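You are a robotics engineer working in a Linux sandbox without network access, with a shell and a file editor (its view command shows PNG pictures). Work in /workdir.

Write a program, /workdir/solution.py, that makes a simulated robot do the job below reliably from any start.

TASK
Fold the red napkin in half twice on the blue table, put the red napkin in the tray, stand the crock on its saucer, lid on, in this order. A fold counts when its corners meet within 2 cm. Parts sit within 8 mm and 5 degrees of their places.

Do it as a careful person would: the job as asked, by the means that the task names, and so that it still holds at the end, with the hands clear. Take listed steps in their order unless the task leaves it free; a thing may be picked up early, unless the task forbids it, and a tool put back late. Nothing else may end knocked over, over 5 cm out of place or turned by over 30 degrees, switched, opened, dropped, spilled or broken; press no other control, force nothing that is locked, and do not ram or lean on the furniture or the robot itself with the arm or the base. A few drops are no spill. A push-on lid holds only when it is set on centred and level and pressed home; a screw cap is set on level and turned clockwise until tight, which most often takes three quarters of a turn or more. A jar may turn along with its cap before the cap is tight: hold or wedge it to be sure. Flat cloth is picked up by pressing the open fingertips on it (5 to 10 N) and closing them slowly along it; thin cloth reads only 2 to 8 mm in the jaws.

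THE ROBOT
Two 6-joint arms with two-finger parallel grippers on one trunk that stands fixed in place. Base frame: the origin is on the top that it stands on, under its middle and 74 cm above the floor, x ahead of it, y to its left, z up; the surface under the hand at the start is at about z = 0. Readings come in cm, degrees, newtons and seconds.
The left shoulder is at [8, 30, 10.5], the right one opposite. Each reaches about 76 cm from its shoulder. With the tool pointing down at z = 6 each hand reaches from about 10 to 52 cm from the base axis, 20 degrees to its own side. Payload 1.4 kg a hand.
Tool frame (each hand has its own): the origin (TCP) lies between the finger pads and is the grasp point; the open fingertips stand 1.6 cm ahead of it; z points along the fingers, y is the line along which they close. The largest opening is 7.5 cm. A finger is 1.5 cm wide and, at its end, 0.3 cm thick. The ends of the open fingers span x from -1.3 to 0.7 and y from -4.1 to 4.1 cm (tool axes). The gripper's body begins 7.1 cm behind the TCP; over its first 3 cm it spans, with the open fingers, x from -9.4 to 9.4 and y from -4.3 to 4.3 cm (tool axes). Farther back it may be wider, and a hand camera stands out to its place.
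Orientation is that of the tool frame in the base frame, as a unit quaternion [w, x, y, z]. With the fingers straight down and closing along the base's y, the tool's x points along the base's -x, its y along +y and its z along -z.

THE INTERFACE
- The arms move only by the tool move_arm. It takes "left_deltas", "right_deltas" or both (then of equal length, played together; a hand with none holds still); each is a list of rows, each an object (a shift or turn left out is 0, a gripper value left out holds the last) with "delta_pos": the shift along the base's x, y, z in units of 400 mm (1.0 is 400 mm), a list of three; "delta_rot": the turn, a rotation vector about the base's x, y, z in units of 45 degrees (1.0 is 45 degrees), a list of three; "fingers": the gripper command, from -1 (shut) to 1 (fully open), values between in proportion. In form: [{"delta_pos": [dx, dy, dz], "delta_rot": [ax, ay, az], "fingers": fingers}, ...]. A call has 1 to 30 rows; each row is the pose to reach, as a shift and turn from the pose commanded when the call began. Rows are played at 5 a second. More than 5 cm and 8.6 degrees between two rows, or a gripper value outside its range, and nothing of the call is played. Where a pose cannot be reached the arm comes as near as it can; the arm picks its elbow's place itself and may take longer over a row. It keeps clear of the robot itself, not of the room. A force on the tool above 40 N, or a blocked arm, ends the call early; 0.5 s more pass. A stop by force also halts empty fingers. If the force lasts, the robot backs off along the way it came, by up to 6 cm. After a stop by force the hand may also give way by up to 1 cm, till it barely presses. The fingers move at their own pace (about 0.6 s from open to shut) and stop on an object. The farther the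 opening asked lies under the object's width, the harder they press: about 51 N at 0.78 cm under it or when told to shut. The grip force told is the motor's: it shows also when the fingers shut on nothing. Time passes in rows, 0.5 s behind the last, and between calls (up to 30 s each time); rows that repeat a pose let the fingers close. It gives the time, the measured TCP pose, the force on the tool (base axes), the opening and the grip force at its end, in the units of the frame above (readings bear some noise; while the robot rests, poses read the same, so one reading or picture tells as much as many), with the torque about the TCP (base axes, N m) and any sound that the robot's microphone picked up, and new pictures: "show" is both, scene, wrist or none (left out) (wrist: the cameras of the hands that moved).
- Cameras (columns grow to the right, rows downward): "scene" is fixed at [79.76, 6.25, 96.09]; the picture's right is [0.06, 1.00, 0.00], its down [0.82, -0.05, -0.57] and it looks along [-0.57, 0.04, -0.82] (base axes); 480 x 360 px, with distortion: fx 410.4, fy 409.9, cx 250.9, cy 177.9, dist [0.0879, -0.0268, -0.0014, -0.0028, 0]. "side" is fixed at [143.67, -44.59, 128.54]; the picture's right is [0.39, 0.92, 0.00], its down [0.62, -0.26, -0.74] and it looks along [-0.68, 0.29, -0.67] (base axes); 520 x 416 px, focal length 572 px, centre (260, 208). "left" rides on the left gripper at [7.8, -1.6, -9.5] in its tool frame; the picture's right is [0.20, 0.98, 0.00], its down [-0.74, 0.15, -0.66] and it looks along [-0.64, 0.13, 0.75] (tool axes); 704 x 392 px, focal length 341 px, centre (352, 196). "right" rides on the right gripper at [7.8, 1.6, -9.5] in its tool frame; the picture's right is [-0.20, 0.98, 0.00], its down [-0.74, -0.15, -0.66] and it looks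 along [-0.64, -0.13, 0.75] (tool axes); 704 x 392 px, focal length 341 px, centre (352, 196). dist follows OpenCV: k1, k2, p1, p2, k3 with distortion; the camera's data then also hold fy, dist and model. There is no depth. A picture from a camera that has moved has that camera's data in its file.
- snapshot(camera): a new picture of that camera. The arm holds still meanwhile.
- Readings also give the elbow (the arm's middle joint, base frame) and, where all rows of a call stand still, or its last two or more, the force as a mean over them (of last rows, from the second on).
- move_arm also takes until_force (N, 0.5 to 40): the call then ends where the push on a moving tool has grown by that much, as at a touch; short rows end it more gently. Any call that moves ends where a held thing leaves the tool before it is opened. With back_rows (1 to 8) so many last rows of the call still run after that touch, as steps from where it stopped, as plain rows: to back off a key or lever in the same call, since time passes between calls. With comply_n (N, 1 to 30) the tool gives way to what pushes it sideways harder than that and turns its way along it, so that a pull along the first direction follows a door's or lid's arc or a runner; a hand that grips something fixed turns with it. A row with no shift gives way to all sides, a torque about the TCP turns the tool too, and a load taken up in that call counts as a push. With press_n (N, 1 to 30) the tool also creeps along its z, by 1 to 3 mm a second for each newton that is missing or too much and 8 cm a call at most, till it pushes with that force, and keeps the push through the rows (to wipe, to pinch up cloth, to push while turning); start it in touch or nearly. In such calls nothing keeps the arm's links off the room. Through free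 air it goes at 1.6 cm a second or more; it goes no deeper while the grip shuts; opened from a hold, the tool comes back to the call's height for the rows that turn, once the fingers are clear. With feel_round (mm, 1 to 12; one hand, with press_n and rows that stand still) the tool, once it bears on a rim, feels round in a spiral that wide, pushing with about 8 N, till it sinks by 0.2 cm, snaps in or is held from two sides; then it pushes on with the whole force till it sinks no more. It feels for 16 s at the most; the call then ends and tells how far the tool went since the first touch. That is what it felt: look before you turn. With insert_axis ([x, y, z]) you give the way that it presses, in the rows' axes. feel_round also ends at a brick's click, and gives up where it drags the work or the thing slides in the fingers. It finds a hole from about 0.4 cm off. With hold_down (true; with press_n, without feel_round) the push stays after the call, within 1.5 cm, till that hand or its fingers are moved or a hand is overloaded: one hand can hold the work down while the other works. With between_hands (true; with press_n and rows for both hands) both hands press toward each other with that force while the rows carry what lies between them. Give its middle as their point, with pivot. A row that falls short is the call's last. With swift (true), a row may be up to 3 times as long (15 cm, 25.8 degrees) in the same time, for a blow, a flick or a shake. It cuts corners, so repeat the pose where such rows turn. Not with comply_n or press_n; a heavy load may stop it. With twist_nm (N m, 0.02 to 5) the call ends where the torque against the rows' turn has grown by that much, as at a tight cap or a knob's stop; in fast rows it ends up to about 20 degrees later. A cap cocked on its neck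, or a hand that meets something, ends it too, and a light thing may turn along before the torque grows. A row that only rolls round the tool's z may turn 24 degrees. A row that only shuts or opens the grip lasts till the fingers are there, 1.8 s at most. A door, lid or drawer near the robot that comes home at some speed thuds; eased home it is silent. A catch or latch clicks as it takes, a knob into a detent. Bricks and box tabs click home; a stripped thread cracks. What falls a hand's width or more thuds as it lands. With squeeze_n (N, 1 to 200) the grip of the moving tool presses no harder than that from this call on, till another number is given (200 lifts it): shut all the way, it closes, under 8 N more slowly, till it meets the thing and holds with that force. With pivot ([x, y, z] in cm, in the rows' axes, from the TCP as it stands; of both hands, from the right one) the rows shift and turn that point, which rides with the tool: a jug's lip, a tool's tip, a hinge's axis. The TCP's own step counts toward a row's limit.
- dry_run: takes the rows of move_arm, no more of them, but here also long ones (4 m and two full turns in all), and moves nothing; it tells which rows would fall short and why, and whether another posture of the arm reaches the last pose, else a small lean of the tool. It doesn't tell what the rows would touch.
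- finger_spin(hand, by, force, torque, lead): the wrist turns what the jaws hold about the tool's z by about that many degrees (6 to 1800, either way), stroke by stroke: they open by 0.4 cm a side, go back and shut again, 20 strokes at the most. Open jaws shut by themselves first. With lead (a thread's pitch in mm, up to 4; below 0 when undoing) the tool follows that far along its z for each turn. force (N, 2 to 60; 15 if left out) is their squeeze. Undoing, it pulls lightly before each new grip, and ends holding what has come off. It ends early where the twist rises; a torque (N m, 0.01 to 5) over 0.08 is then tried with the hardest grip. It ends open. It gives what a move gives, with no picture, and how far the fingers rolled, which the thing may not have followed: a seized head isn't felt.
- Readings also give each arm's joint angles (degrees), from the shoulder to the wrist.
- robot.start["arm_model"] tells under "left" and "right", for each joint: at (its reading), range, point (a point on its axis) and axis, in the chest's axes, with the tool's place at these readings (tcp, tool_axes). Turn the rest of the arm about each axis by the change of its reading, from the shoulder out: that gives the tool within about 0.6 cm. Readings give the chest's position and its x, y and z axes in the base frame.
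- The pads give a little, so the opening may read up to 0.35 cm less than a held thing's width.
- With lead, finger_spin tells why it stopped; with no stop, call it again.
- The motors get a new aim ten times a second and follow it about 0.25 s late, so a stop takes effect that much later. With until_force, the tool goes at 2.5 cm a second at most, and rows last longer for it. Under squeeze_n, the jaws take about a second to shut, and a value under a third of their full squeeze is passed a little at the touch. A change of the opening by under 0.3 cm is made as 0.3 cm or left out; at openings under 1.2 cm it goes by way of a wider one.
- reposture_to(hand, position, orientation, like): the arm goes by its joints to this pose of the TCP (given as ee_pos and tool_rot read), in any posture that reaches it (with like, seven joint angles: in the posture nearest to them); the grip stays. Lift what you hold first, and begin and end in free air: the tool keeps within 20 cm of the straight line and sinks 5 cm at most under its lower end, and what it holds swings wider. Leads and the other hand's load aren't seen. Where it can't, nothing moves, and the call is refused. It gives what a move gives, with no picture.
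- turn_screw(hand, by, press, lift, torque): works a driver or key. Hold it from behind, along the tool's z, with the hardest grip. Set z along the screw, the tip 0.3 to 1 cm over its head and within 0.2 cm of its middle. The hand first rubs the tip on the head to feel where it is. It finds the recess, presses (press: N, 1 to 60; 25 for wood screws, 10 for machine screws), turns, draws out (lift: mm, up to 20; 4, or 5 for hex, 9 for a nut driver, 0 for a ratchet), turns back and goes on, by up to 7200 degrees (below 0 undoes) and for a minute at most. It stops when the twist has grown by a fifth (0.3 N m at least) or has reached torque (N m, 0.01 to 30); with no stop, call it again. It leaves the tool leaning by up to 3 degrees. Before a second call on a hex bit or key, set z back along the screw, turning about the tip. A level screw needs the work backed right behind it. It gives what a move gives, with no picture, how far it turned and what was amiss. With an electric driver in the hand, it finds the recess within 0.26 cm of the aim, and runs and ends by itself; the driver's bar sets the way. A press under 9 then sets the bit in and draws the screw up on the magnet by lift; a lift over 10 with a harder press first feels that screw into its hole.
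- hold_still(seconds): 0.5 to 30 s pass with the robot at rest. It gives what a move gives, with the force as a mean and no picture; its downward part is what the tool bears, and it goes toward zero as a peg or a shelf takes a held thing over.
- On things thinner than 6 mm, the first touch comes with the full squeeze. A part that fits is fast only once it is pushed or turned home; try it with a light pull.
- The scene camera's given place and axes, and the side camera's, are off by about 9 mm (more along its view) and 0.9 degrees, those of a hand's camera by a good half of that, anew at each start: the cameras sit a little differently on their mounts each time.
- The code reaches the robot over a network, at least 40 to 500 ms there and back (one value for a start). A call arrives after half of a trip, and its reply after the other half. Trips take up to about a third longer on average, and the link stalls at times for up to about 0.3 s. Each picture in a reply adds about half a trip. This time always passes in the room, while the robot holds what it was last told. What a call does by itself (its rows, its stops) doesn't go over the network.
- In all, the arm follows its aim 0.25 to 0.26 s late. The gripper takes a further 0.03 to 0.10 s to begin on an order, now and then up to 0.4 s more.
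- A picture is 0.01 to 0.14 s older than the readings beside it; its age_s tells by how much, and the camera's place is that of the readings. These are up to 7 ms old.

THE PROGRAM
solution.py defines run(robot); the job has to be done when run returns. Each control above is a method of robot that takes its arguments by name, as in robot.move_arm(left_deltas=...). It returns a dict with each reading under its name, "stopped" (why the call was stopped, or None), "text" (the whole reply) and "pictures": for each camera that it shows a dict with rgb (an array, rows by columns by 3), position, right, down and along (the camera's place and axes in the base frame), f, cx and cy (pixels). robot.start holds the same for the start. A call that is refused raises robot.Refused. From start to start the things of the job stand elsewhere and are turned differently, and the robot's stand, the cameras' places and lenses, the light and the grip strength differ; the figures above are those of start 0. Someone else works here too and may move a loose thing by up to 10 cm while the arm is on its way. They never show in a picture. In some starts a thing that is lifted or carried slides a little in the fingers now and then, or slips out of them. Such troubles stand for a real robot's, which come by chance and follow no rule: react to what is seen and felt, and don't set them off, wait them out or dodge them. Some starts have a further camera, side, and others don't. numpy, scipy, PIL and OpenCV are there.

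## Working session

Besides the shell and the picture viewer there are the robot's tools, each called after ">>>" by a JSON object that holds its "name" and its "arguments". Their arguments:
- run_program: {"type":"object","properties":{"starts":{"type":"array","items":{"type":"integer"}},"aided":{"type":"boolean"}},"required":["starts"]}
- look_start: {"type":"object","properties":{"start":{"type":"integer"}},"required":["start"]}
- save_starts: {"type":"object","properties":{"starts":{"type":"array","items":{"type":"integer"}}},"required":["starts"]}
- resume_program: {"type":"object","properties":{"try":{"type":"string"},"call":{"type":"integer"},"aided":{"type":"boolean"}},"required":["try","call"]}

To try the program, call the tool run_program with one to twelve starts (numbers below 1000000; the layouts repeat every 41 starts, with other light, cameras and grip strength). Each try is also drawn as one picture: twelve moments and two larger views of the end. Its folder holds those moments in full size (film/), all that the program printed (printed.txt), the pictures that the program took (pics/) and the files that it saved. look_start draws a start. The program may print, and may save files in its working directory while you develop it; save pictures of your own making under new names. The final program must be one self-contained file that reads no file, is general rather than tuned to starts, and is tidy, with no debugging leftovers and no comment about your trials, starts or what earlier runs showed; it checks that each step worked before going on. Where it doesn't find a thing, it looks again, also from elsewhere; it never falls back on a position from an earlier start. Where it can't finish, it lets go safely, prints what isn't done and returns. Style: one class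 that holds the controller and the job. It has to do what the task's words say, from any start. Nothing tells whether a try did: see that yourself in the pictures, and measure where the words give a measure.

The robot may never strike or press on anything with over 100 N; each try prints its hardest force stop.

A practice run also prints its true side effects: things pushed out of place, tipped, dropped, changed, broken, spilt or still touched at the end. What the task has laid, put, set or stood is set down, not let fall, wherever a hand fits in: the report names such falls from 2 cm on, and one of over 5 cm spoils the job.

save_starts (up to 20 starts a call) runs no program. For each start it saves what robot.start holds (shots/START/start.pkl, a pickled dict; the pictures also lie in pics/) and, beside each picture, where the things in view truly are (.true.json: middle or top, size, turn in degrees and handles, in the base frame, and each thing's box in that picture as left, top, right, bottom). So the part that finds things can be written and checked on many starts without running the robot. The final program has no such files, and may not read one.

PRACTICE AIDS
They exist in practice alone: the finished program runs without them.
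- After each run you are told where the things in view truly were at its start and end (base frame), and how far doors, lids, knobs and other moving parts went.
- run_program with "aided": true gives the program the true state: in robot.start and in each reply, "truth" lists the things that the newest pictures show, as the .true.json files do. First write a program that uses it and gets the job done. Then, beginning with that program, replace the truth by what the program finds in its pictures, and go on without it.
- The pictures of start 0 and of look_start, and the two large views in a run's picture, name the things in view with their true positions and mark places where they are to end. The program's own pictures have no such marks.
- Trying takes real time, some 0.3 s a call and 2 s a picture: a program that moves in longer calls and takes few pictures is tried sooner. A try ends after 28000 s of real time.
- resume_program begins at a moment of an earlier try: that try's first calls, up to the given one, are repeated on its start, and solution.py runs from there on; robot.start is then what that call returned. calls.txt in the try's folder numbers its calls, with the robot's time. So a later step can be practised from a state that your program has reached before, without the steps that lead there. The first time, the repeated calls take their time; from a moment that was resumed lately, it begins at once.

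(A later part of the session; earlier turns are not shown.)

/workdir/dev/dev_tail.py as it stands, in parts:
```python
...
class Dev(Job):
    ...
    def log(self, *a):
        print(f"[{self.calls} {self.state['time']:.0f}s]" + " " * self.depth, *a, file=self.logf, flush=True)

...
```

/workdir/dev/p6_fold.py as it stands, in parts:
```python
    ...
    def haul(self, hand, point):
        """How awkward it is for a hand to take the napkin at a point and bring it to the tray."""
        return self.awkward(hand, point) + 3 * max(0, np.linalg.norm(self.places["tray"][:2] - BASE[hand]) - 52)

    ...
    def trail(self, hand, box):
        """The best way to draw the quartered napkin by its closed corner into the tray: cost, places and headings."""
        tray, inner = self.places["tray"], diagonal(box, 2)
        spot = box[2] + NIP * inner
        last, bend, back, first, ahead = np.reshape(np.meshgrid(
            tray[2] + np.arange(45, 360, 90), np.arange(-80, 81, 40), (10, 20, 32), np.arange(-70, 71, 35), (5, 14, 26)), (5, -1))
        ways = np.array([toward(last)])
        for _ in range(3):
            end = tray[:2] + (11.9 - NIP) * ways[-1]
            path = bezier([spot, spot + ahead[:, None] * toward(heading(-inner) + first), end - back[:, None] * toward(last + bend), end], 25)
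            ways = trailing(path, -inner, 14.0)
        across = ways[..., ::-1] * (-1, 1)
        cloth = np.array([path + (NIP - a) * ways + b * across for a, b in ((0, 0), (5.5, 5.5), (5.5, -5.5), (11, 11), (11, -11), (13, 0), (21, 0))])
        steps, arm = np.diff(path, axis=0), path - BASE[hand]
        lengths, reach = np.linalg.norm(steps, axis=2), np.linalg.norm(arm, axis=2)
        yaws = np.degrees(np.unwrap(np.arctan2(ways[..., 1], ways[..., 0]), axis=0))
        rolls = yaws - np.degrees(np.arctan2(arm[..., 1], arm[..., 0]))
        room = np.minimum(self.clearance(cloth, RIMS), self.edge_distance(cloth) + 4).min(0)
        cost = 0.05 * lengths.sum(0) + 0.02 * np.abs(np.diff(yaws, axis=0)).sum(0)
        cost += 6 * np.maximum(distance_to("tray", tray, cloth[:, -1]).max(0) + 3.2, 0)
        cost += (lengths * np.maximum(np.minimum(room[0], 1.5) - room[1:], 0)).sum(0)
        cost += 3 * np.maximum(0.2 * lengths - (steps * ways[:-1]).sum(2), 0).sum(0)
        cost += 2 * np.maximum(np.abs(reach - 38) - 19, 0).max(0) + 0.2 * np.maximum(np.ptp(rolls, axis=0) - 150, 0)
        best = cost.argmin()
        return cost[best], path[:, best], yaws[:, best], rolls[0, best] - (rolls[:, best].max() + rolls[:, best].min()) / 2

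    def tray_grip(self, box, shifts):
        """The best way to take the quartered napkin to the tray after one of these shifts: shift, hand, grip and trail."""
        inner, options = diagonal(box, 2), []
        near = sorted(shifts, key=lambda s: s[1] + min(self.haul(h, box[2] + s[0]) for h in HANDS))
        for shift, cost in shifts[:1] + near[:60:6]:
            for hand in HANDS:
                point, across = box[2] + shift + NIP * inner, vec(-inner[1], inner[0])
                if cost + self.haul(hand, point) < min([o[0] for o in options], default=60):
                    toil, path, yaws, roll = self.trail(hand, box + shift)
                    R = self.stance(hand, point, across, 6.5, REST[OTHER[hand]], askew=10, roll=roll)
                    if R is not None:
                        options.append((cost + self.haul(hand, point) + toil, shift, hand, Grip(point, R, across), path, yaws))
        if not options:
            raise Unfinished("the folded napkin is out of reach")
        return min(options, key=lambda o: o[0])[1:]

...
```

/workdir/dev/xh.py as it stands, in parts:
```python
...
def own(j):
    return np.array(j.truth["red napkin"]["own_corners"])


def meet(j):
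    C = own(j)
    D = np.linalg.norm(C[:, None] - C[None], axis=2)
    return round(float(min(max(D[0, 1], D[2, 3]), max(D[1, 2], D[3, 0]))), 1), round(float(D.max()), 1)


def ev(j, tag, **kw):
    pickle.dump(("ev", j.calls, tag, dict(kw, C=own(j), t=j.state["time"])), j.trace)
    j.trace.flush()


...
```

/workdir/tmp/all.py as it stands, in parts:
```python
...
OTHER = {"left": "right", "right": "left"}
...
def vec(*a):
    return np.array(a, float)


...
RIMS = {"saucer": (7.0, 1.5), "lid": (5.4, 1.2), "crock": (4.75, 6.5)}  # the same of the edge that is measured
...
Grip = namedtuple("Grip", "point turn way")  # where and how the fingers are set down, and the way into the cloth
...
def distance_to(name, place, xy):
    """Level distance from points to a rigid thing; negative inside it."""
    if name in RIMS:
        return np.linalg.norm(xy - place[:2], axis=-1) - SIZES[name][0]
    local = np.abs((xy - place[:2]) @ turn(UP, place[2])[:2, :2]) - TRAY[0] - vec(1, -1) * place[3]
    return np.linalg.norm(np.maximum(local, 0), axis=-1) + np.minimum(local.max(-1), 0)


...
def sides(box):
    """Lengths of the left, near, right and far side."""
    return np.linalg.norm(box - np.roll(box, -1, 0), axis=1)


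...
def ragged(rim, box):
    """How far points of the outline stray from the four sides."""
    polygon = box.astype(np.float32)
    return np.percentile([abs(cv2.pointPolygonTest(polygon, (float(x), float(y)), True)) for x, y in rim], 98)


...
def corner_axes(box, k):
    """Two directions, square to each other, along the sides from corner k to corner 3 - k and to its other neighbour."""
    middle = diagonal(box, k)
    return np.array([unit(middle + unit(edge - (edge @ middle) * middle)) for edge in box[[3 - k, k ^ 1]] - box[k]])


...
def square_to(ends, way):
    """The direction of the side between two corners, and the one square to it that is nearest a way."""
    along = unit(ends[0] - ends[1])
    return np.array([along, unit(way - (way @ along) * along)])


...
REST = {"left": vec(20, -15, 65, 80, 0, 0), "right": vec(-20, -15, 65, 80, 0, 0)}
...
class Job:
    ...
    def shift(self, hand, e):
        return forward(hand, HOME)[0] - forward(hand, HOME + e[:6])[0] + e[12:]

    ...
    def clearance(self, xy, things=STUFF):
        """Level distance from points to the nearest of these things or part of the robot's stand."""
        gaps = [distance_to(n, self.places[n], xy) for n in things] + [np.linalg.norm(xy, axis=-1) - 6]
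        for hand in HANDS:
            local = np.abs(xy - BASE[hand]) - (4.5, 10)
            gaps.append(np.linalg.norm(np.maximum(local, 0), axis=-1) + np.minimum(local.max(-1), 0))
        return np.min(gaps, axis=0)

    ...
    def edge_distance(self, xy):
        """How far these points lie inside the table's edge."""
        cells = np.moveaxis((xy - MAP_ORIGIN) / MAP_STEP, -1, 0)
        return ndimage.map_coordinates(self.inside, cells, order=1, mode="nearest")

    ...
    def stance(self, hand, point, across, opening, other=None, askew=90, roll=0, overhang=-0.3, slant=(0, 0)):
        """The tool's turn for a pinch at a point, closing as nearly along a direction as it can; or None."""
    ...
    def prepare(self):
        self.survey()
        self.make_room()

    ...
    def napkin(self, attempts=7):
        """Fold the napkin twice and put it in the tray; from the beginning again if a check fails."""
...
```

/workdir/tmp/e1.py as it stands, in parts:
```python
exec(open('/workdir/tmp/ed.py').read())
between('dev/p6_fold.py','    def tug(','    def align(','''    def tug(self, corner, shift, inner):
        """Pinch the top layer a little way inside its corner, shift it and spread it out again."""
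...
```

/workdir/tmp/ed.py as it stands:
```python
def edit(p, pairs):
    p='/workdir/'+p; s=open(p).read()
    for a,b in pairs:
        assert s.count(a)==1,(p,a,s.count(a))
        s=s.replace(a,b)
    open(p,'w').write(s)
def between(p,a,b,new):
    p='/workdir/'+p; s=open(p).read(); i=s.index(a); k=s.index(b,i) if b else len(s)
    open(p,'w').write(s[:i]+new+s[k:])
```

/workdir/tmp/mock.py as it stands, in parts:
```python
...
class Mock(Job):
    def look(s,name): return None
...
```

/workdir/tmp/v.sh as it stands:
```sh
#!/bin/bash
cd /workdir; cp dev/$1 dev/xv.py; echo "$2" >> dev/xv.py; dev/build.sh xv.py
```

View /workdir/tmp/m.png

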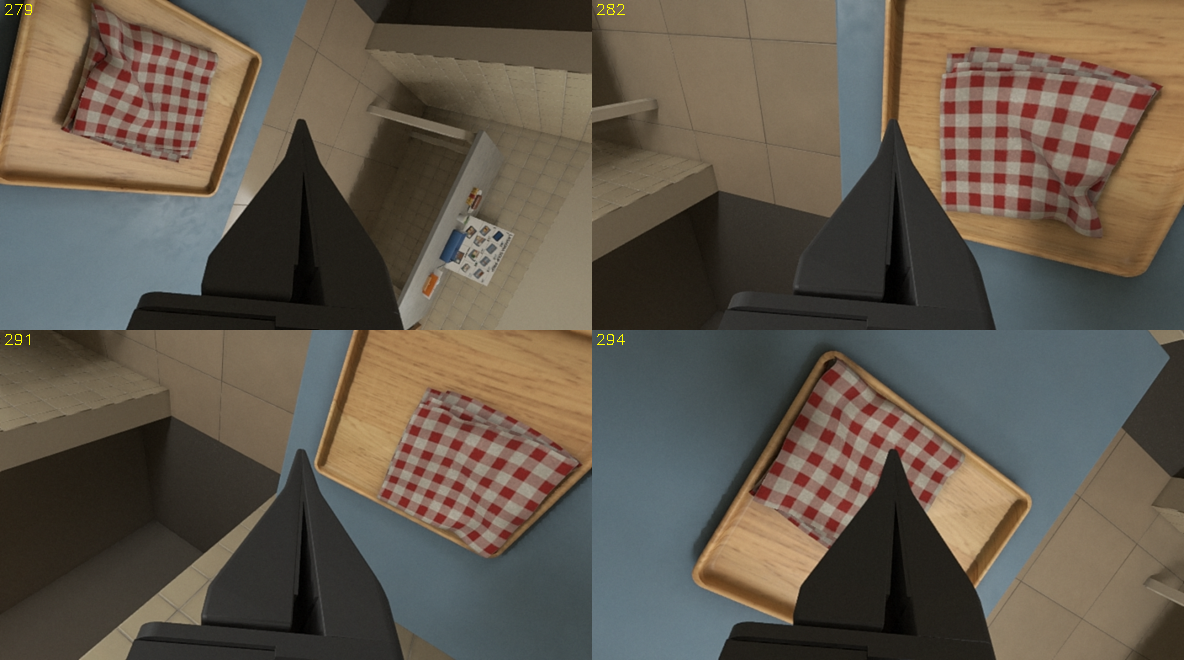

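View /workdir/tmp/d.png

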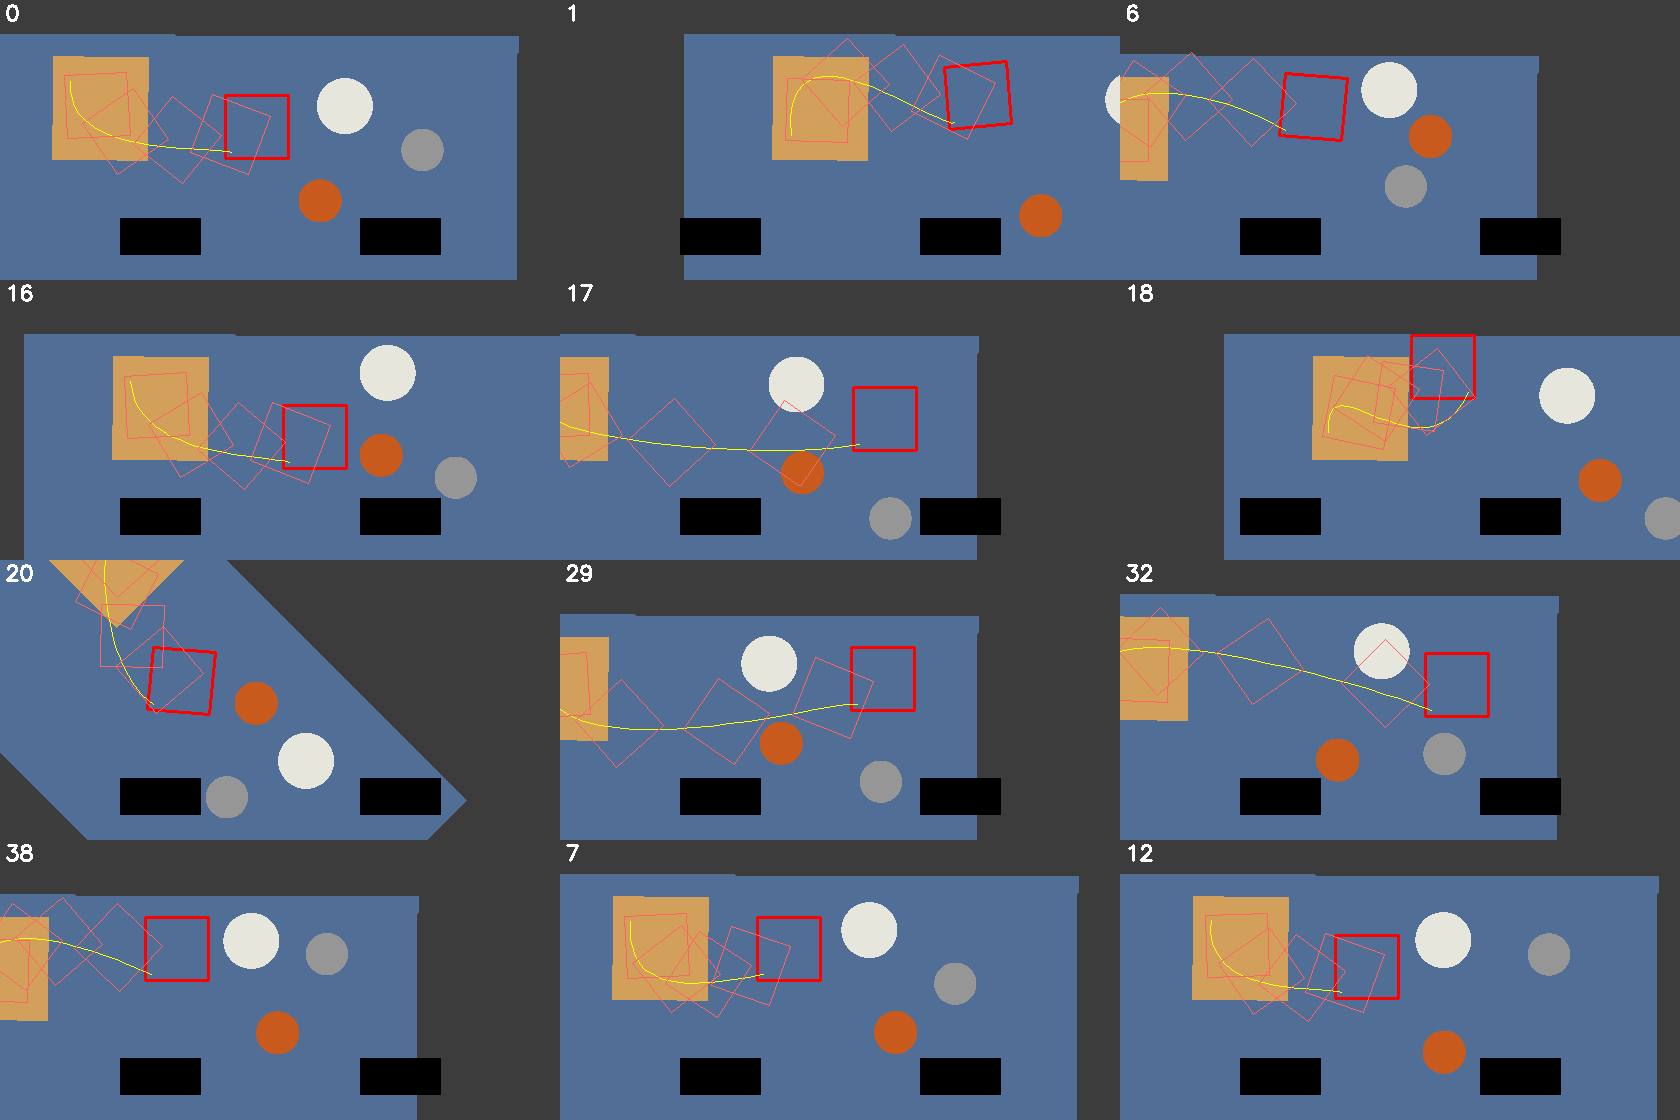

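```bash
cd /workdir; cat > tmp/e2.py <<'EOF'
exec(open('/workdir/tmp/ed.py').read())
edit('dev/p6_fold.py',[
('''        room = np.minimum(self.clearance(cloth, RIMS), self.edge_distance(cloth) + 4).min(0)
''','''        room = np.min([self.clearance(cloth, ("crock", "lid")), self.edge_distance(cloth) + 4,
                       1 + distance_to("saucer", self.places["saucer"], cloth) / 5], axis=(0, 1))
'''),
('''                if cost + self.haul(hand, point) < min([o[0] for o in options], default=60):
                    toil, path, yaws, roll = self.trail(hand, box + shift)
                    R = self.stance(hand, point, across, 6.5, REST[OTHER[hand]], askew=10, roll=roll)
                    if R is not None:
                        options.append((cost + self.haul(hand, point) + toil, shift, hand, Grip(point, R, across), path, yaws))
''','''                least = 8 * shift.any() + cost * shift.any() + self.haul(hand, point) / 2
                if least < min([o[0] for o in options], default=60):
                    toil, path, yaws, roll = self.trail(hand, box + shift)
                    R = self.stance(hand, point, across, 6.5, REST[OTHER[hand]], askew=10, roll=roll)
                    if R is not None:
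                        options.append((least + toil, shift, hand, Grip(point, R, across), path, yaws))
''')])
EOF
python3 tmp/e2.py; cat > dev/x35.py <<'EOF'


def spy(j):
    """Logs the truth round strokes, tugs and measurements."""
    S = dict(ids=None, stage="", frame=None)
    plain = {n: getattr(j, n) for n in ("tug", "fold_once", "fold_again", "to_tray", "folded", "smooth", "second_fold", "carry", "spread", "trail")}
    plain["misfit"] = misfit

    def note(tag, look=True):
        if not j.truth or S["ids"] is None:
            return
        if look:
            j.look("scene")
        C = own(j)[S["ids"]]
        ev(j, "note", what=tag, **S)
        if S["stage"] == "doubled":
            F = square_to(C[[0, 3], :2], j.truth["red napkin"]["centre"][:2] - C[0, :2]) * [[-1], [1]]
            j.log("P", S["stage"], tag, meet(j)[0], np.round(np.r_[F @ (C[1] - C[0])[:2], C[1, 2], C[0, 2]], 1), np.round(np.r_[F @ (C[2] - C[3])[:2] * (-1, 1), C[2, 2], C[3, 2]], 1))
        elif S["frame"] is not None:
            j.log("P", S["stage"], tag, meet(j)[1], *[np.round(np.r_[S["frame"] @ (c - C[0])[:2], c[2] - C[0, 2]], 1) for c in C[1:]], "A z", C[0, 2], "top", j.truth["red napkin"]["top_z"])

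    def spread():
        S.update(ids=None, stage="", frame=None)
        return plain["spread"]()

    def fold_once(square, grips):
        if j.truth:
            S.update(ids=[int(np.linalg.norm(own(j)[:, :2] - c, axis=1).argmin()) for c in square], stage="doubled")
        r = plain["fold_once"](square, grips)
        note("folded")
        return r

    def second_fold(box, shifts):
        r = plain["second_fold"](box, shifts)
        if len(shifts) == 1 and S["ids"] and S["stage"] == "quartered" and r[3][0] == 0:
            S["ids"] = S["ids"][::-1]
        return r

    def fold_again(box, hems):
        S["stage"] = "quartered"
        return plain["fold_again"](box, hems)

    def to_tray(box, hem):
        S["stage"] = "tray"
        return plain["to_tray"](box, hem)

    def folded(guess, height):
        r = plain["folded"](guess, height)
        if S["stage"] != "doubled":
            S["frame"] = corner_axes(r[1], 0)
        note("mapped", False)
        return r

    def smooth(ends):
        if S["stage"] == "quartered":
            if S["frame"] is None:
                way = ends[0][1]
                side = vec(-way[1], way[0])
                S["frame"] = np.array([way, side * np.sign(side @ (j.truth["red napkin"]["centre"][:2] - own(j)[S["ids"][0], :2]))]) if j.truth else None
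            note("unstroked")
        plain["smooth"](ends)

    def carry(*a, **kw):
        if S["stage"] == "tray":
            note("pinched")
        return plain["carry"](*a, **kw)

    def tug(corner, shift, inner):
        j.log("P tug", S["stage"], shift)
        plain["tug"](corner, shift, inner)

    def spy_misfit(shape, box, k, hem, size):
        r = plain["misfit"](shape, box, k, hem, size)
        if j.truth:
            ev(j, "misfit", box=box, k=k, hem=hem, size=size, found=r, **S)
        j.log("P  misfit", k, None if r is None else -corner_axes(box, k) @ r[1], "sides", np.round(sides(box), 1), f"ragged {ragged(shape.rim, box):.1f}")
        return r
    globals()["misfit"] = spy_misfit
    for n, f in list(locals().items()):
        if n in plain and n != "misfit":
            setattr(j, n, f)
    play = j.play

    def timed(*a, **kw):
        if j.state["time"] > LIMIT:
            raise RuntimeError("time")
        return play(*a, **kw)
    j.play = timed


def experiment(j):
    spy(j)
    try:
        j.prepare()
        j.napkin(ATTEMPTS)
        print("done", round(j.state["time"]))
    except (Unfinished, RuntimeError) as e:
        print("stopped", e)


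EOF
tmp/v.sh x35.py 'LIMIT, ATTEMPTS = 640, 1'; timeout 300 python3 tmp/mock.py 17 29 32 20 3 9 | cut -c1-330; grep -h "zone\|real" runs/026_start*/log.txt | cut -c1-80 | head -30; ls runs | grep 026 | sed 's/.*start//' | awk '{printf "%d ", $1%41}'
```

```text
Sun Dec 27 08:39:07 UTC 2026
import ok
17 [ 32.5 -15.5] 0 r room 3.9 t 388 cpu 8  crock (right, -1, 0, -60, -60); spread2 lean [1, 13]; take_side self right; carry_2 lean [25, 19]; f2 [-10, 0] r; ; f2 [0, 0] r; carry_1 lean [30]; T [0, 0] l 42.2 135 129; to_tra1 lean [1]; crock (right, -1, 20, 20, -20); lid (left, -1, 5, 0, 0);
29 [33.5 -9. ] 0 r room 2.8 t 372 cpu 6  spread2 lean [1, 1]; carry_2 lean [22, 19]; f2 [-12, -2] r; ; f2 [0, 0] r; carry_1 lean [30]; T [6, 10] l 43.7 135 131; T [0, 0] l 43.7 135 131; to_tra1 lean [1]; crock (left, 1, 35, -20, -20); lid (left, -1, 0, -80, -80);
32 [ 38.  -18.5] 0 r room 0.5 t 382 cpu 6  spread2 lean [1, 1]; carry_2 lean [25, 17]; f2 [-12, -4] r; ; f2 [0, 0] r; carry_1 lean [30]; T [0, 16] l 33.8 135 134; T [0, 0] l 33.8 135 134; to_tra1 lean [1]; crock (left, 1, 0, 20, 60); lid (left, -1, 15, -40, -40);
20 [29.5 29. ] -5 l room 1.6 t 332 cpu 8  lay_out gap 2.5; lay_out self right; open_out self right; spread2 lean [1, 1]; take_side self right; spread gap 3.0; carry_2 lean [16, 9]; f2 [-2, 4] l; ; f2 [0, 0] l; carry_1 lean [30]; T [0, 0] l 32.0 130 -2; to_tra1 lean [60]; crock (left, 1, 0, 60, 0); stack self left; lid (left, -1,
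3 [33.   9.5] 0 l room 2.9 t 327 cpu 4  spread2 lean [1, 1]; carry_2 lean [19, 22]; f2 [-12, 0] l; ; f2 [0, 0] l; carry_1 lean [19]; T [0, 0] l 7.5 135 131; to_tra1 lean [1]; crock (right, -1, 0, 0, 0); lid (right, -1, 0, -80, -80);
9 [37.5  0. ] 0 l room 4.0 t 327 cpu 4  spread2 lean [1, 1]; carry_2 lean [20, 20]; f2 [-16, -8] r; ; f2 [0, 0] r; carry_1 lean [30]; T [0, 0] l 11.8 135 128; to_tra1 lean [1]; crock (right, -1, 0, 0, 0); lid (right, -1, 10, -40, -40);
[21 25s] zone [37.5 12.   0. ] 0.0 left ()
[320 441s] real 1248
[21 24s] zone [32.  12.5  0. ] 0.0 left ()
[318 429s] real 1063
[21 24s] zone [33.5  9.5  0. ] 0.0 left ()
[322 440s] real 1224
[21 26s] zone [37.5 13.   0. ] 0.0 left ()
[330 471s] real 1193
[21 25s] zone [37.5  0.   0. ] 0.0 left ()
[316 453s] real 1197
[21 26s] zone [38.  0.  0.] 0.0 left ()
[314 436s] real 1113
[21 21s] zone [38.5 14.   0. ] 0.0 left ()
[24 24s]  zone [38.5 14.   0. ] 0.0 left ()
[321 432s] real 1139
[21 33s] zone [30.5  8.   0. ] -5.0 left ()
[262 451s] real 1086
[21 27s] zone [30.  1.  0.] 0.0 left ()
[292 438s] real 1087
[21 27s] zone [33.5  8.5  0. ] 0.0 left ()
[293 454s] real 1051
[21 27s] zone [34.5  9.   0. ] 0.0 left ()
[276 424s] real 1082
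[21 28s] zone [36.   3.5  0. ] 0.0 left ()
[306 443s] real 1072
0 2 3 5 9 11 13 15 21 22 27 30 
```

>>> {"name": "run_program", "arguments": {"starts": [1846,1849,1851,1852,1855,1861,1862,1868,1871,1874,1878,1882], "aided": true}}

```text
start 1846: the program ran to its end; ended at 641 s after 309 calls; force stops 0; side effects: tray napkin is still touched; picture: runs/060_start1846/film.png
truly, at the start (base frame, cm): red napkin middle [27.8, -27.8, 1.6], its own corners [[36.4, -27.3, 1.4], [28.4, -21.0, 0.1], [17.4, -26.3, 0.2], [25.6, -43.5, 0.1]], 28% lying open; tray tray top [38.0, 5.0, 0.6], turned 90.0 degrees; saucer middle [40.2, -73.2, 0.8], turned 6.0 degrees; soup crock middle [24.0, -77.4, 3.3], turned 18.0 degrees; crock lid middle [11.2, -50.1, 2.0], turned 45.0 degrees; tray middle [38.0, 5.0, 1.1], turned 90.0 degrees
truly, at the end (base frame, cm): red napkin middle [42.7, -35.6, 0.6], its own corners [[50.0, -43.2, 0.3], [53.1, -39.4, 0.8], [48.9, -41.9, 0.1], [48.8, -42.1, 0.1]], 29% lying open; blue table top [19.5, -30.0, 0.0], turned 90.0 degrees; tray tray top [38.0, 5.0, 0.6], turned 90.0 degrees; saucer middle [40.2, -73.2, 0.8], turned 6.0 degrees; soup crock middle [24.0, -77.4, 3.3], turned 18.0 degrees; crock lid middle [11.2, -50.1, 2.0], turned 45.0 degrees
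stopped time

start 1849: the program ran to its end; ended at 530 s after 293 calls; force stops 0; side effects: none; picture: runs/060_start1849/film.png
truly, at the start (base frame, cm): red napkin middle [28.7, 11.8, 2.1], its own corners [[35.8, 9.0, 0.5], [31.6, 18.2, 0.1], [19.4, 18.0, 0.1], [31.0, 5.0, 1.7]], 19% lying open; blue table top [14.5, 5.0, 0.0], turned 90.0 degrees; tray tray top [33.0, 40.0, 0.6], turned 90.0 degrees; saucer middle [37.5, -37.0, 0.8], turned 54.0 degrees; soup crock middle [18.7, -35.1, 3.3], turned 71.0 degrees; crock lid middle [15.7, -12.4, 2.0], turned 68.0 degrees; tray middle [33.0, 40.0, 1.1], turned 90.0 degrees
truly, at the end (base frame, cm): red napkin middle [30.9, -12.7, 0.5], its own corners [[39.4, -20.2, 0.9], [38.8, -12.7, 0.3], [38.7, -18.3, 0.1], [38.9, -18.1, 0.1]], 26% lying open; blue table top [14.5, 5.0, 0.0], turned 90.0 degrees; tray tray top [33.0, 40.0, 0.6], turned 90.0 degrees; saucer middle [37.5, -37.0, 0.8], turned 54.0 degrees; soup crock middle [18.7, -35.1, 3.3], turned 71.0 degrees; crock lid middle [15.5, -12.6, 2.0], turned 67.0 degrees; tray middle [33.0, 40.0, 1.1], turned 90.0 degrees
stopped the napkin's corners do not meet

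start 1851: the program ran to its end; ended at 231 s after 130 calls; force stops 0; side effects: none; picture: runs/060_start1851/film.png
truly, at the start (base frame, cm): red napkin middle [21.5, 37.1, 1.9], its own corners [[28.8, 32.8, 0.7], [26.2, 41.5, 0.1], [16.8, 45.3, 0.1], [18.5, 28.9, 0.1]], 20% lying open; tray tray top [33.0, 70.0, 0.6], turned 90.0 degrees; saucer middle [42.6, 2.8, 0.8], turned -134.0 degrees; soup crock middle [18.5, -1.3, 3.3], turned 119.0 degrees; crock lid middle [17.0, 17.7, 2.0], turned 47.0 degrees; tray middle [33.0, 70.0, 1.1], turned 90.0 degrees
truly, at the end (base frame, cm): red napkin middle [36.6, -32.8, -0.8], its own corners [[37.9, -36.4, -16.3], [27.4, -28.5, 1.7], [40.9, -38.6, -2.7], [35.1, -25.7, 1.7]], 21% lying open; blue table top [14.5, 35.0, 0.0], turned 90.0 degrees; tray tray top [33.0, 70.0, 0.6], turned 90.0 degrees; saucer middle [42.6, 2.8, 0.8], turned -134.0 degrees; soup crock middle [14.2, -2.0, 3.3], turned 126.0 degrees; crock lid middle [17.0, 17.7, 2.0], turned 47.0 degrees
stopped the napkin slipped out of the fingers

start 1852: the program ran to its end; ended at 641 s after 316 calls; force stops 0; side effects: none; picture: runs/060_start1852/film.png
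truly, at the start (base frame, cm): red napkin middle [34.6, 15.0, 1.5], its own corners [[41.6, 14.3, 0.1], [35.3, 20.9, 0.1], [25.5, 19.4, 0.3], [29.6, -0.2, 0.3]], 27% lying open; blue table top [19.5, 10.0, 0.0], turned 90.0 degrees; tray tray top [38.0, 45.0, 0.6], turned 90.0 degrees; saucer middle [42.6, -7.2, 0.8], turned -45.0 degrees; soup crock middle [29.2, -28.7, 3.3], turned 82.0 degrees; crock lid middle [17.0, -13.8, 2.0], turned 163.0 degrees; tray middle [38.0, 45.0, 1.1], turned 90.0 degrees
truly, at the end (base frame, cm): red napkin middle [33.4, 17.7, 0.2], its own corners [[26.4, 32.1, 0.8], [27.2, 2.0, 0.2], [49.9, 3.5, 0.2], [45.9, 33.8, 2.4]], 83% lying open; blue table top [19.5, 10.0, 0.0], turned 90.0 degrees; tray tray top [38.5, 45.7, 0.6], turned 89.0 degrees; saucer middle [42.6, -7.2, 0.8], turned -45.0 degrees; soup crock middle [29.2, -28.7, 3.3], turned 82.0 degrees; crock lid middle [17.0, -13.8, 2.0], turned 163.0 degrees; tray middle [38.5, 45.7, 1.1], turned 89.0 degrees
stopped time

start 1855: the program ran to its end; ended at 641 s after 351 calls; force stops 0; side effects: tray napkin is still touched; picture: runs/060_start1855/film.png
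truly, at the start (base frame, cm): red napkin middle [25.2, -19.2, 1.6], its own corners [[31.5, -23.7, 0.9], [29.7, -15.5, 0.1], [17.9, -10.7, 0.1], [14.0, -30.3, 0.1]], 29% lying open; blue table top [14.5, -25.0, 0.0], turned 90.0 degrees; tray tray top [33.0, 10.0, 0.6], turned 90.0 degrees; saucer middle [37.0, -47.1, 0.8], turned 54.0 degrees; soup crock middle [37.1, -65.1, 3.3], turned 76.0 degrees; crock lid middle [10.3, -53.9, 2.0], turned -81.0 degrees; tray middle [33.0, 10.0, 1.1], turned 90.0 degrees
truly, at the end (base frame, cm): red napkin middle [32.6, -29.8, 1.0], its own corners [[34.9, -29.5, 5.0], [38.2, -38.8, 0.1], [37.9, -38.6, 0.6], [35.0, -34.1, 4.3]], 26% lying open; blue table top [14.5, -25.0, 0.0], turned 90.0 degrees; tray tray top [33.0, 10.1, 0.6], turned 90.0 degrees; saucer middle [37.0, -47.1, 0.8], turned 54.0 degrees; soup crock middle [37.1, -65.1, 3.3], turned 76.0 degrees; crock lid middle [10.3, -53.9, 2.0], turned -81.0 degrees
stopped time

start 1861: the program ran to its end; ended at 641 s after 372 calls; force stops 0; side effects: tray napkin is still touched; picture: runs/060_start1861/film.png
truly, at the start (base frame, cm): red napkin middle [28.6, -2.3, 2.2], its own corners [[35.8, -6.5, 0.3], [32.8, 2.0, 0.1], [21.3, 5.6, 0.1], [27.1, -7.8, 2.2]], 20% lying open; blue table top [14.5, -5.0, 0.0], turned 90.0 degrees; tray tray top [33.0, 30.0, 0.6], turned 90.0 degrees; saucer middle [41.9, -26.8, 0.8], turned 40.0 degrees; soup crock middle [15.7, -43.8, 3.3], turned 43.0 degrees; crock lid middle [21.3, -25.2, 2.0], turned -95.0 degrees; tray middle [33.0, 30.0, 1.1], turned 90.0 degrees
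truly, at the end (base frame, cm): red napkin middle [31.9, 2.0, 0.3], its own corners [[29.6, -14.4, 0.1], [28.4, -14.7, 0.8], [46.8, 10.2, 0.4], [44.8, 11.4, 1.3]], 49% lying open; blue table top [14.5, -5.0, 0.0], turned 90.0 degrees; tray tray top [33.0, 30.0, 0.6], turned 90.0 degrees; saucer middle [41.9, -26.8, 0.8], turned 40.0 degrees; soup crock middle [15.7, -43.8, 3.3], turned 43.0 degrees; crock lid middle [21.3, -25.2, 2.0], turned -95.0 degrees; tray middle [33.0, 30.0, 1.1], turned 90.0 degrees
stopped time

start 1862: the program ran to its end; ended at 495 s after 276 calls; force stops 0; side effects: none; picture: runs/060_start1862/film.png
truly, at the start (base frame, cm): red napkin middle [22.7, 38.1, 2.1], its own corners [[30.0, 34.5, 0.6], [26.8, 43.4, 0.1], [11.4, 43.6, 0.1], [23.5, 31.5, 2.1]], 19% lying open; blue table top [14.5, 35.0, 0.0], turned 90.0 degrees; tray tray top [33.0, 70.0, 0.6], turned 90.0 degrees; saucer middle [39.0, 11.0, 0.8], turned 145.0 degrees; soup crock middle [20.6, -9.4, 3.3], turned -74.0 degrees; crock lid middle [16.9, 9.5, 2.0], turned 107.0 degrees; tray middle [33.0, 70.0, 1.1], turned 90.0 degrees
truly, at the end (base frame, cm): red napkin middle [30.0, -13.9, 0.2], its own corners [[44.1, 1.3, 0.4], [44.1, -29.8, 0.1], [15.5, -28.4, 0.1], [18.5, 0.1, 0.3]], 93% lying open; blue table top [14.5, 35.0, 0.0], turned 90.0 degrees; tray tray top [33.0, 70.0, 0.6], turned 90.0 degrees; saucer middle [39.0, 11.0, 0.8], turned 145.0 degrees; soup crock middle [6.1, -12.1, 3.3], turned -56.0 degrees; crock lid middle [16.9, 9.5, 2.0], turned 107.0 degrees
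stopped the napkin was not taken by its corners

start 1868: the program ran to its end; ended at 474 s after 285 calls; force stops 0; side effects: none; picture: runs/060_start1868/film.png
truly, at the start (base frame, cm): red napkin middle [18.5, 7.2, 1.9], its own corners [[25.6, 3.8, 0.4], [22.3, 12.5, 0.1], [10.9, 14.1, 0.1], [16.9, 0.9, 5.2]], 20% lying open; tray tray top [33.0, 40.0, 0.6], turned 90.0 degrees; saucer middle [40.5, -24.9, 0.8], turned 67.0 degrees; soup crock middle [22.3, -31.3, 3.3], turned 24.0 degrees; crock lid middle [15.3, -10.0, 2.0], turned 93.0 degrees; tray middle [33.0, 40.0, 1.1], turned 90.0 degrees
truly, at the end (base frame, cm): red napkin middle [36.9, -2.9, 0.5], its own corners [[44.3, -5.7, 1.7], [43.2, -10.6, 0.1], [43.8, -10.5, 0.4], [45.6, -8.9, 1.4]], 28% lying open; blue table top [14.5, 5.0, 0.0], turned 90.0 degrees; tray tray top [33.0, 40.0, 0.6], turned 90.0 degrees; saucer middle [40.5, -24.9, 0.8], turned 67.0 degrees; soup crock middle [22.3, -31.3, 3.3], turned 24.0 degrees; crock lid middle [15.3, -10.0, 2.0], turned 93.0 degrees; tray middle [33.0, 40.0, 1.1], turned 90.0 degrees
stopped the napkin's corners do not meet

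start 1871: the program ran to its end; ended at 431 s after 261 calls; force stops 0; side effects: none; picture: runs/060_start1871/film.png
truly, at the start (base frame, cm): red napkin middle [33.9, 0.6, 1.9], its own corners [[41.9, 1.0, 0.4], [34.2, 6.8, 0.1], [23.7, 2.8, 0.4], [34.5, -4.9, 3.5]], 20% lying open; blue table top [19.5, 0.0, 0.0], turned 90.0 degrees; tray tray top [38.0, 35.0, 0.6], turned 90.0 degrees; saucer middle [40.2, -38.6, 0.8], turned 138.0 degrees; soup crock middle [20.9, -43.3, 3.3], turned -160.0 degrees; crock lid middle [13.8, -17.3, 2.0], turned -166.0 degrees; tray middle [38.0, 35.0, 1.1], turned 90.0 degrees
truly, at the end (base frame, cm): red napkin middle [37.6, 36.4, 1.1], its own corners [[44.9, 28.8, 1.7], [44.4, 28.3, 1.8], [44.6, 29.0, 0.7], [44.9, 29.5, 0.7]], 25% lying open; blue table top [19.5, 0.0, 0.0], turned 90.0 degrees; tray tray top [38.0, 35.0, 0.6], turned 90.0 degrees; saucer middle [40.2, -38.6, 0.8], turned 138.0 degrees; soup crock middle [20.9, -43.3, 3.3], turned -160.0 degrees; crock lid middle [13.8, -17.3, 2.0], turned -166.0 degrees; tray middle [38.0, 35.0, 1.1], turned 90.0 degrees
done 430

start 1874: the program ran to its end; ended at 642 s after 327 calls; force stops 0; side effects: tray napkin is still touched; picture: runs/060_start1874/film.png
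truly, at the start (base frame, cm): red napkin middle [22.0, 38.1, 2.4], its own corners [[29.4, 37.5, 0.4], [22.9, 43.3, 0.1], [11.9, 41.9, 0.1], [25.4, 33.3, 0.1]], 18% lying open; blue table top [14.5, 35.0, 0.0], turned 90.0 degrees; tray tray top [33.0, 70.0, 0.6], turned 90.0 degrees; saucer middle [39.2, 17.8, 0.8], turned 2.0 degrees; soup crock middle [9.7, -10.1, 3.3], turned 91.0 degrees; crock lid middle [19.3, 14.8, 2.0], turned -178.0 degrees; tray middle [33.0, 70.0, 1.1], turned 90.0 degrees
truly, at the end (base frame, cm): red napkin middle [33.5, 70.9, 1.1], its own corners [[39.0, 65.5, 2.1], [38.0, 64.4, 0.9], [40.3, 66.2, 0.7], [40.1, 65.8, 0.7]], 23% lying open; blue table top [14.5, 35.0, 0.0], turned 90.0 degrees; tray tray top [33.0, 70.0, 0.6], turned 90.0 degrees; saucer middle [39.2, 17.8, 0.8], turned 2.0 degrees; soup crock middle [9.7, -10.1, 3.3], turned 91.0 degrees; crock lid middle [19.3, 14.8, 2.0], turned -178.0 degrees; tray middle [33.0, 70.0, 1.1], turned 90.0 degrees
stopped time

start 1878: the program did not end by itself; ended at 50 s after 34 calls; force stops 0; side effects: tray napkin is still touched; picture: runs/060_start1878/film.png
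truly, at the start (base frame, cm): red napkin middle [27.6, -0.7, 1.8], its own corners [[33.5, -3.6, 0.5], [31.6, 5.0, 0.1], [20.6, 8.1, 0.8], [26.7, -6.5, 1.7]], 24% lying open; blue table top [14.5, 5.0, 0.0], turned 90.0 degrees; tray tray top [33.0, 40.0, 0.6], turned 90.0 degrees; saucer middle [43.3, -15.0, 0.8], turned 164.0 degrees; soup crock middle [17.9, -40.9, 3.3], turned 17.0 degrees; crock lid middle [20.4, -13.8, 2.0], turned -85.0 degrees; tray middle [33.0, 40.0, 1.1], turned 90.0 degrees
truly, at the end (base frame, cm): red napkin middle [27.6, -0.7, 1.8], its own corners [[33.5, -3.6, 0.5], [31.6, 5.0, 0.1], [21.0, 5.2, 1.2], [26.7, -6.5, 1.7]], 23% lying open; blue table top [14.5, 5.0, 0.0], turned 90.0 degrees; tray tray top [33.0, 40.0, 0.6], turned 90.0 degrees; saucer middle [43.3, -15.0, 0.8], turned 164.0 degrees; soup crock middle [17.9, -40.9, 3.3], turned 17.0 degrees; crock lid middle [20.4, -13.8, 2.0], turned -85.0 degrees; tray middle [33.0, 40.0, 1.1], turned 90.0 degrees

start 1882: the program ran to its end; ended at 575 s after 295 calls; force stops 0; side effects: none; picture: runs/060_start1882/film.png
truly, at the start (base frame, cm): red napkin middle [30.5, 21.1, 2.0], its own corners [[38.1, 17.6, 0.7], [34.0, 25.0, 0.1], [19.5, 26.0, 0.3], [29.1, 15.8, 2.7]], 20% lying open; blue table top [19.5, 15.0, 0.0], turned 90.0 degrees; tray tray top [38.0, 50.0, 0.6], turned 90.0 degrees; saucer middle [47.8, -19.2, 0.8], turned -4.0 degrees; soup crock middle [31.2, -34.2, 3.3], turned 19.0 degrees; crock lid middle [23.7, -5.5, 2.0], turned -153.0 degrees; tray middle [38.0, 50.0, 1.1], turned 90.0 degrees
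truly, at the end (base frame, cm): red napkin middle [44.8, 18.0, 0.2], its own corners [[42.6, 35.0, 0.1], [58.1, 9.0, -0.1], [58.9, 7.6, 0.0], [43.8, 34.6, 0.1]], 51% lying open; blue table top [19.5, 15.0, 0.0], turned 90.0 degrees; tray tray top [38.0, 50.0, 0.6], turned 90.0 degrees; saucer middle [47.8, -19.2, 0.8], turned -4.0 degrees; soup crock middle [31.2, -34.2, 3.3], turned 19.0 degrees; crock lid middle [23.7, -5.5, 2.0], turned -153.0 degrees; tray middle [38.0, 50.0, 1.1], turned 90.0 degrees
stopped the napkin's corners do not meet
```

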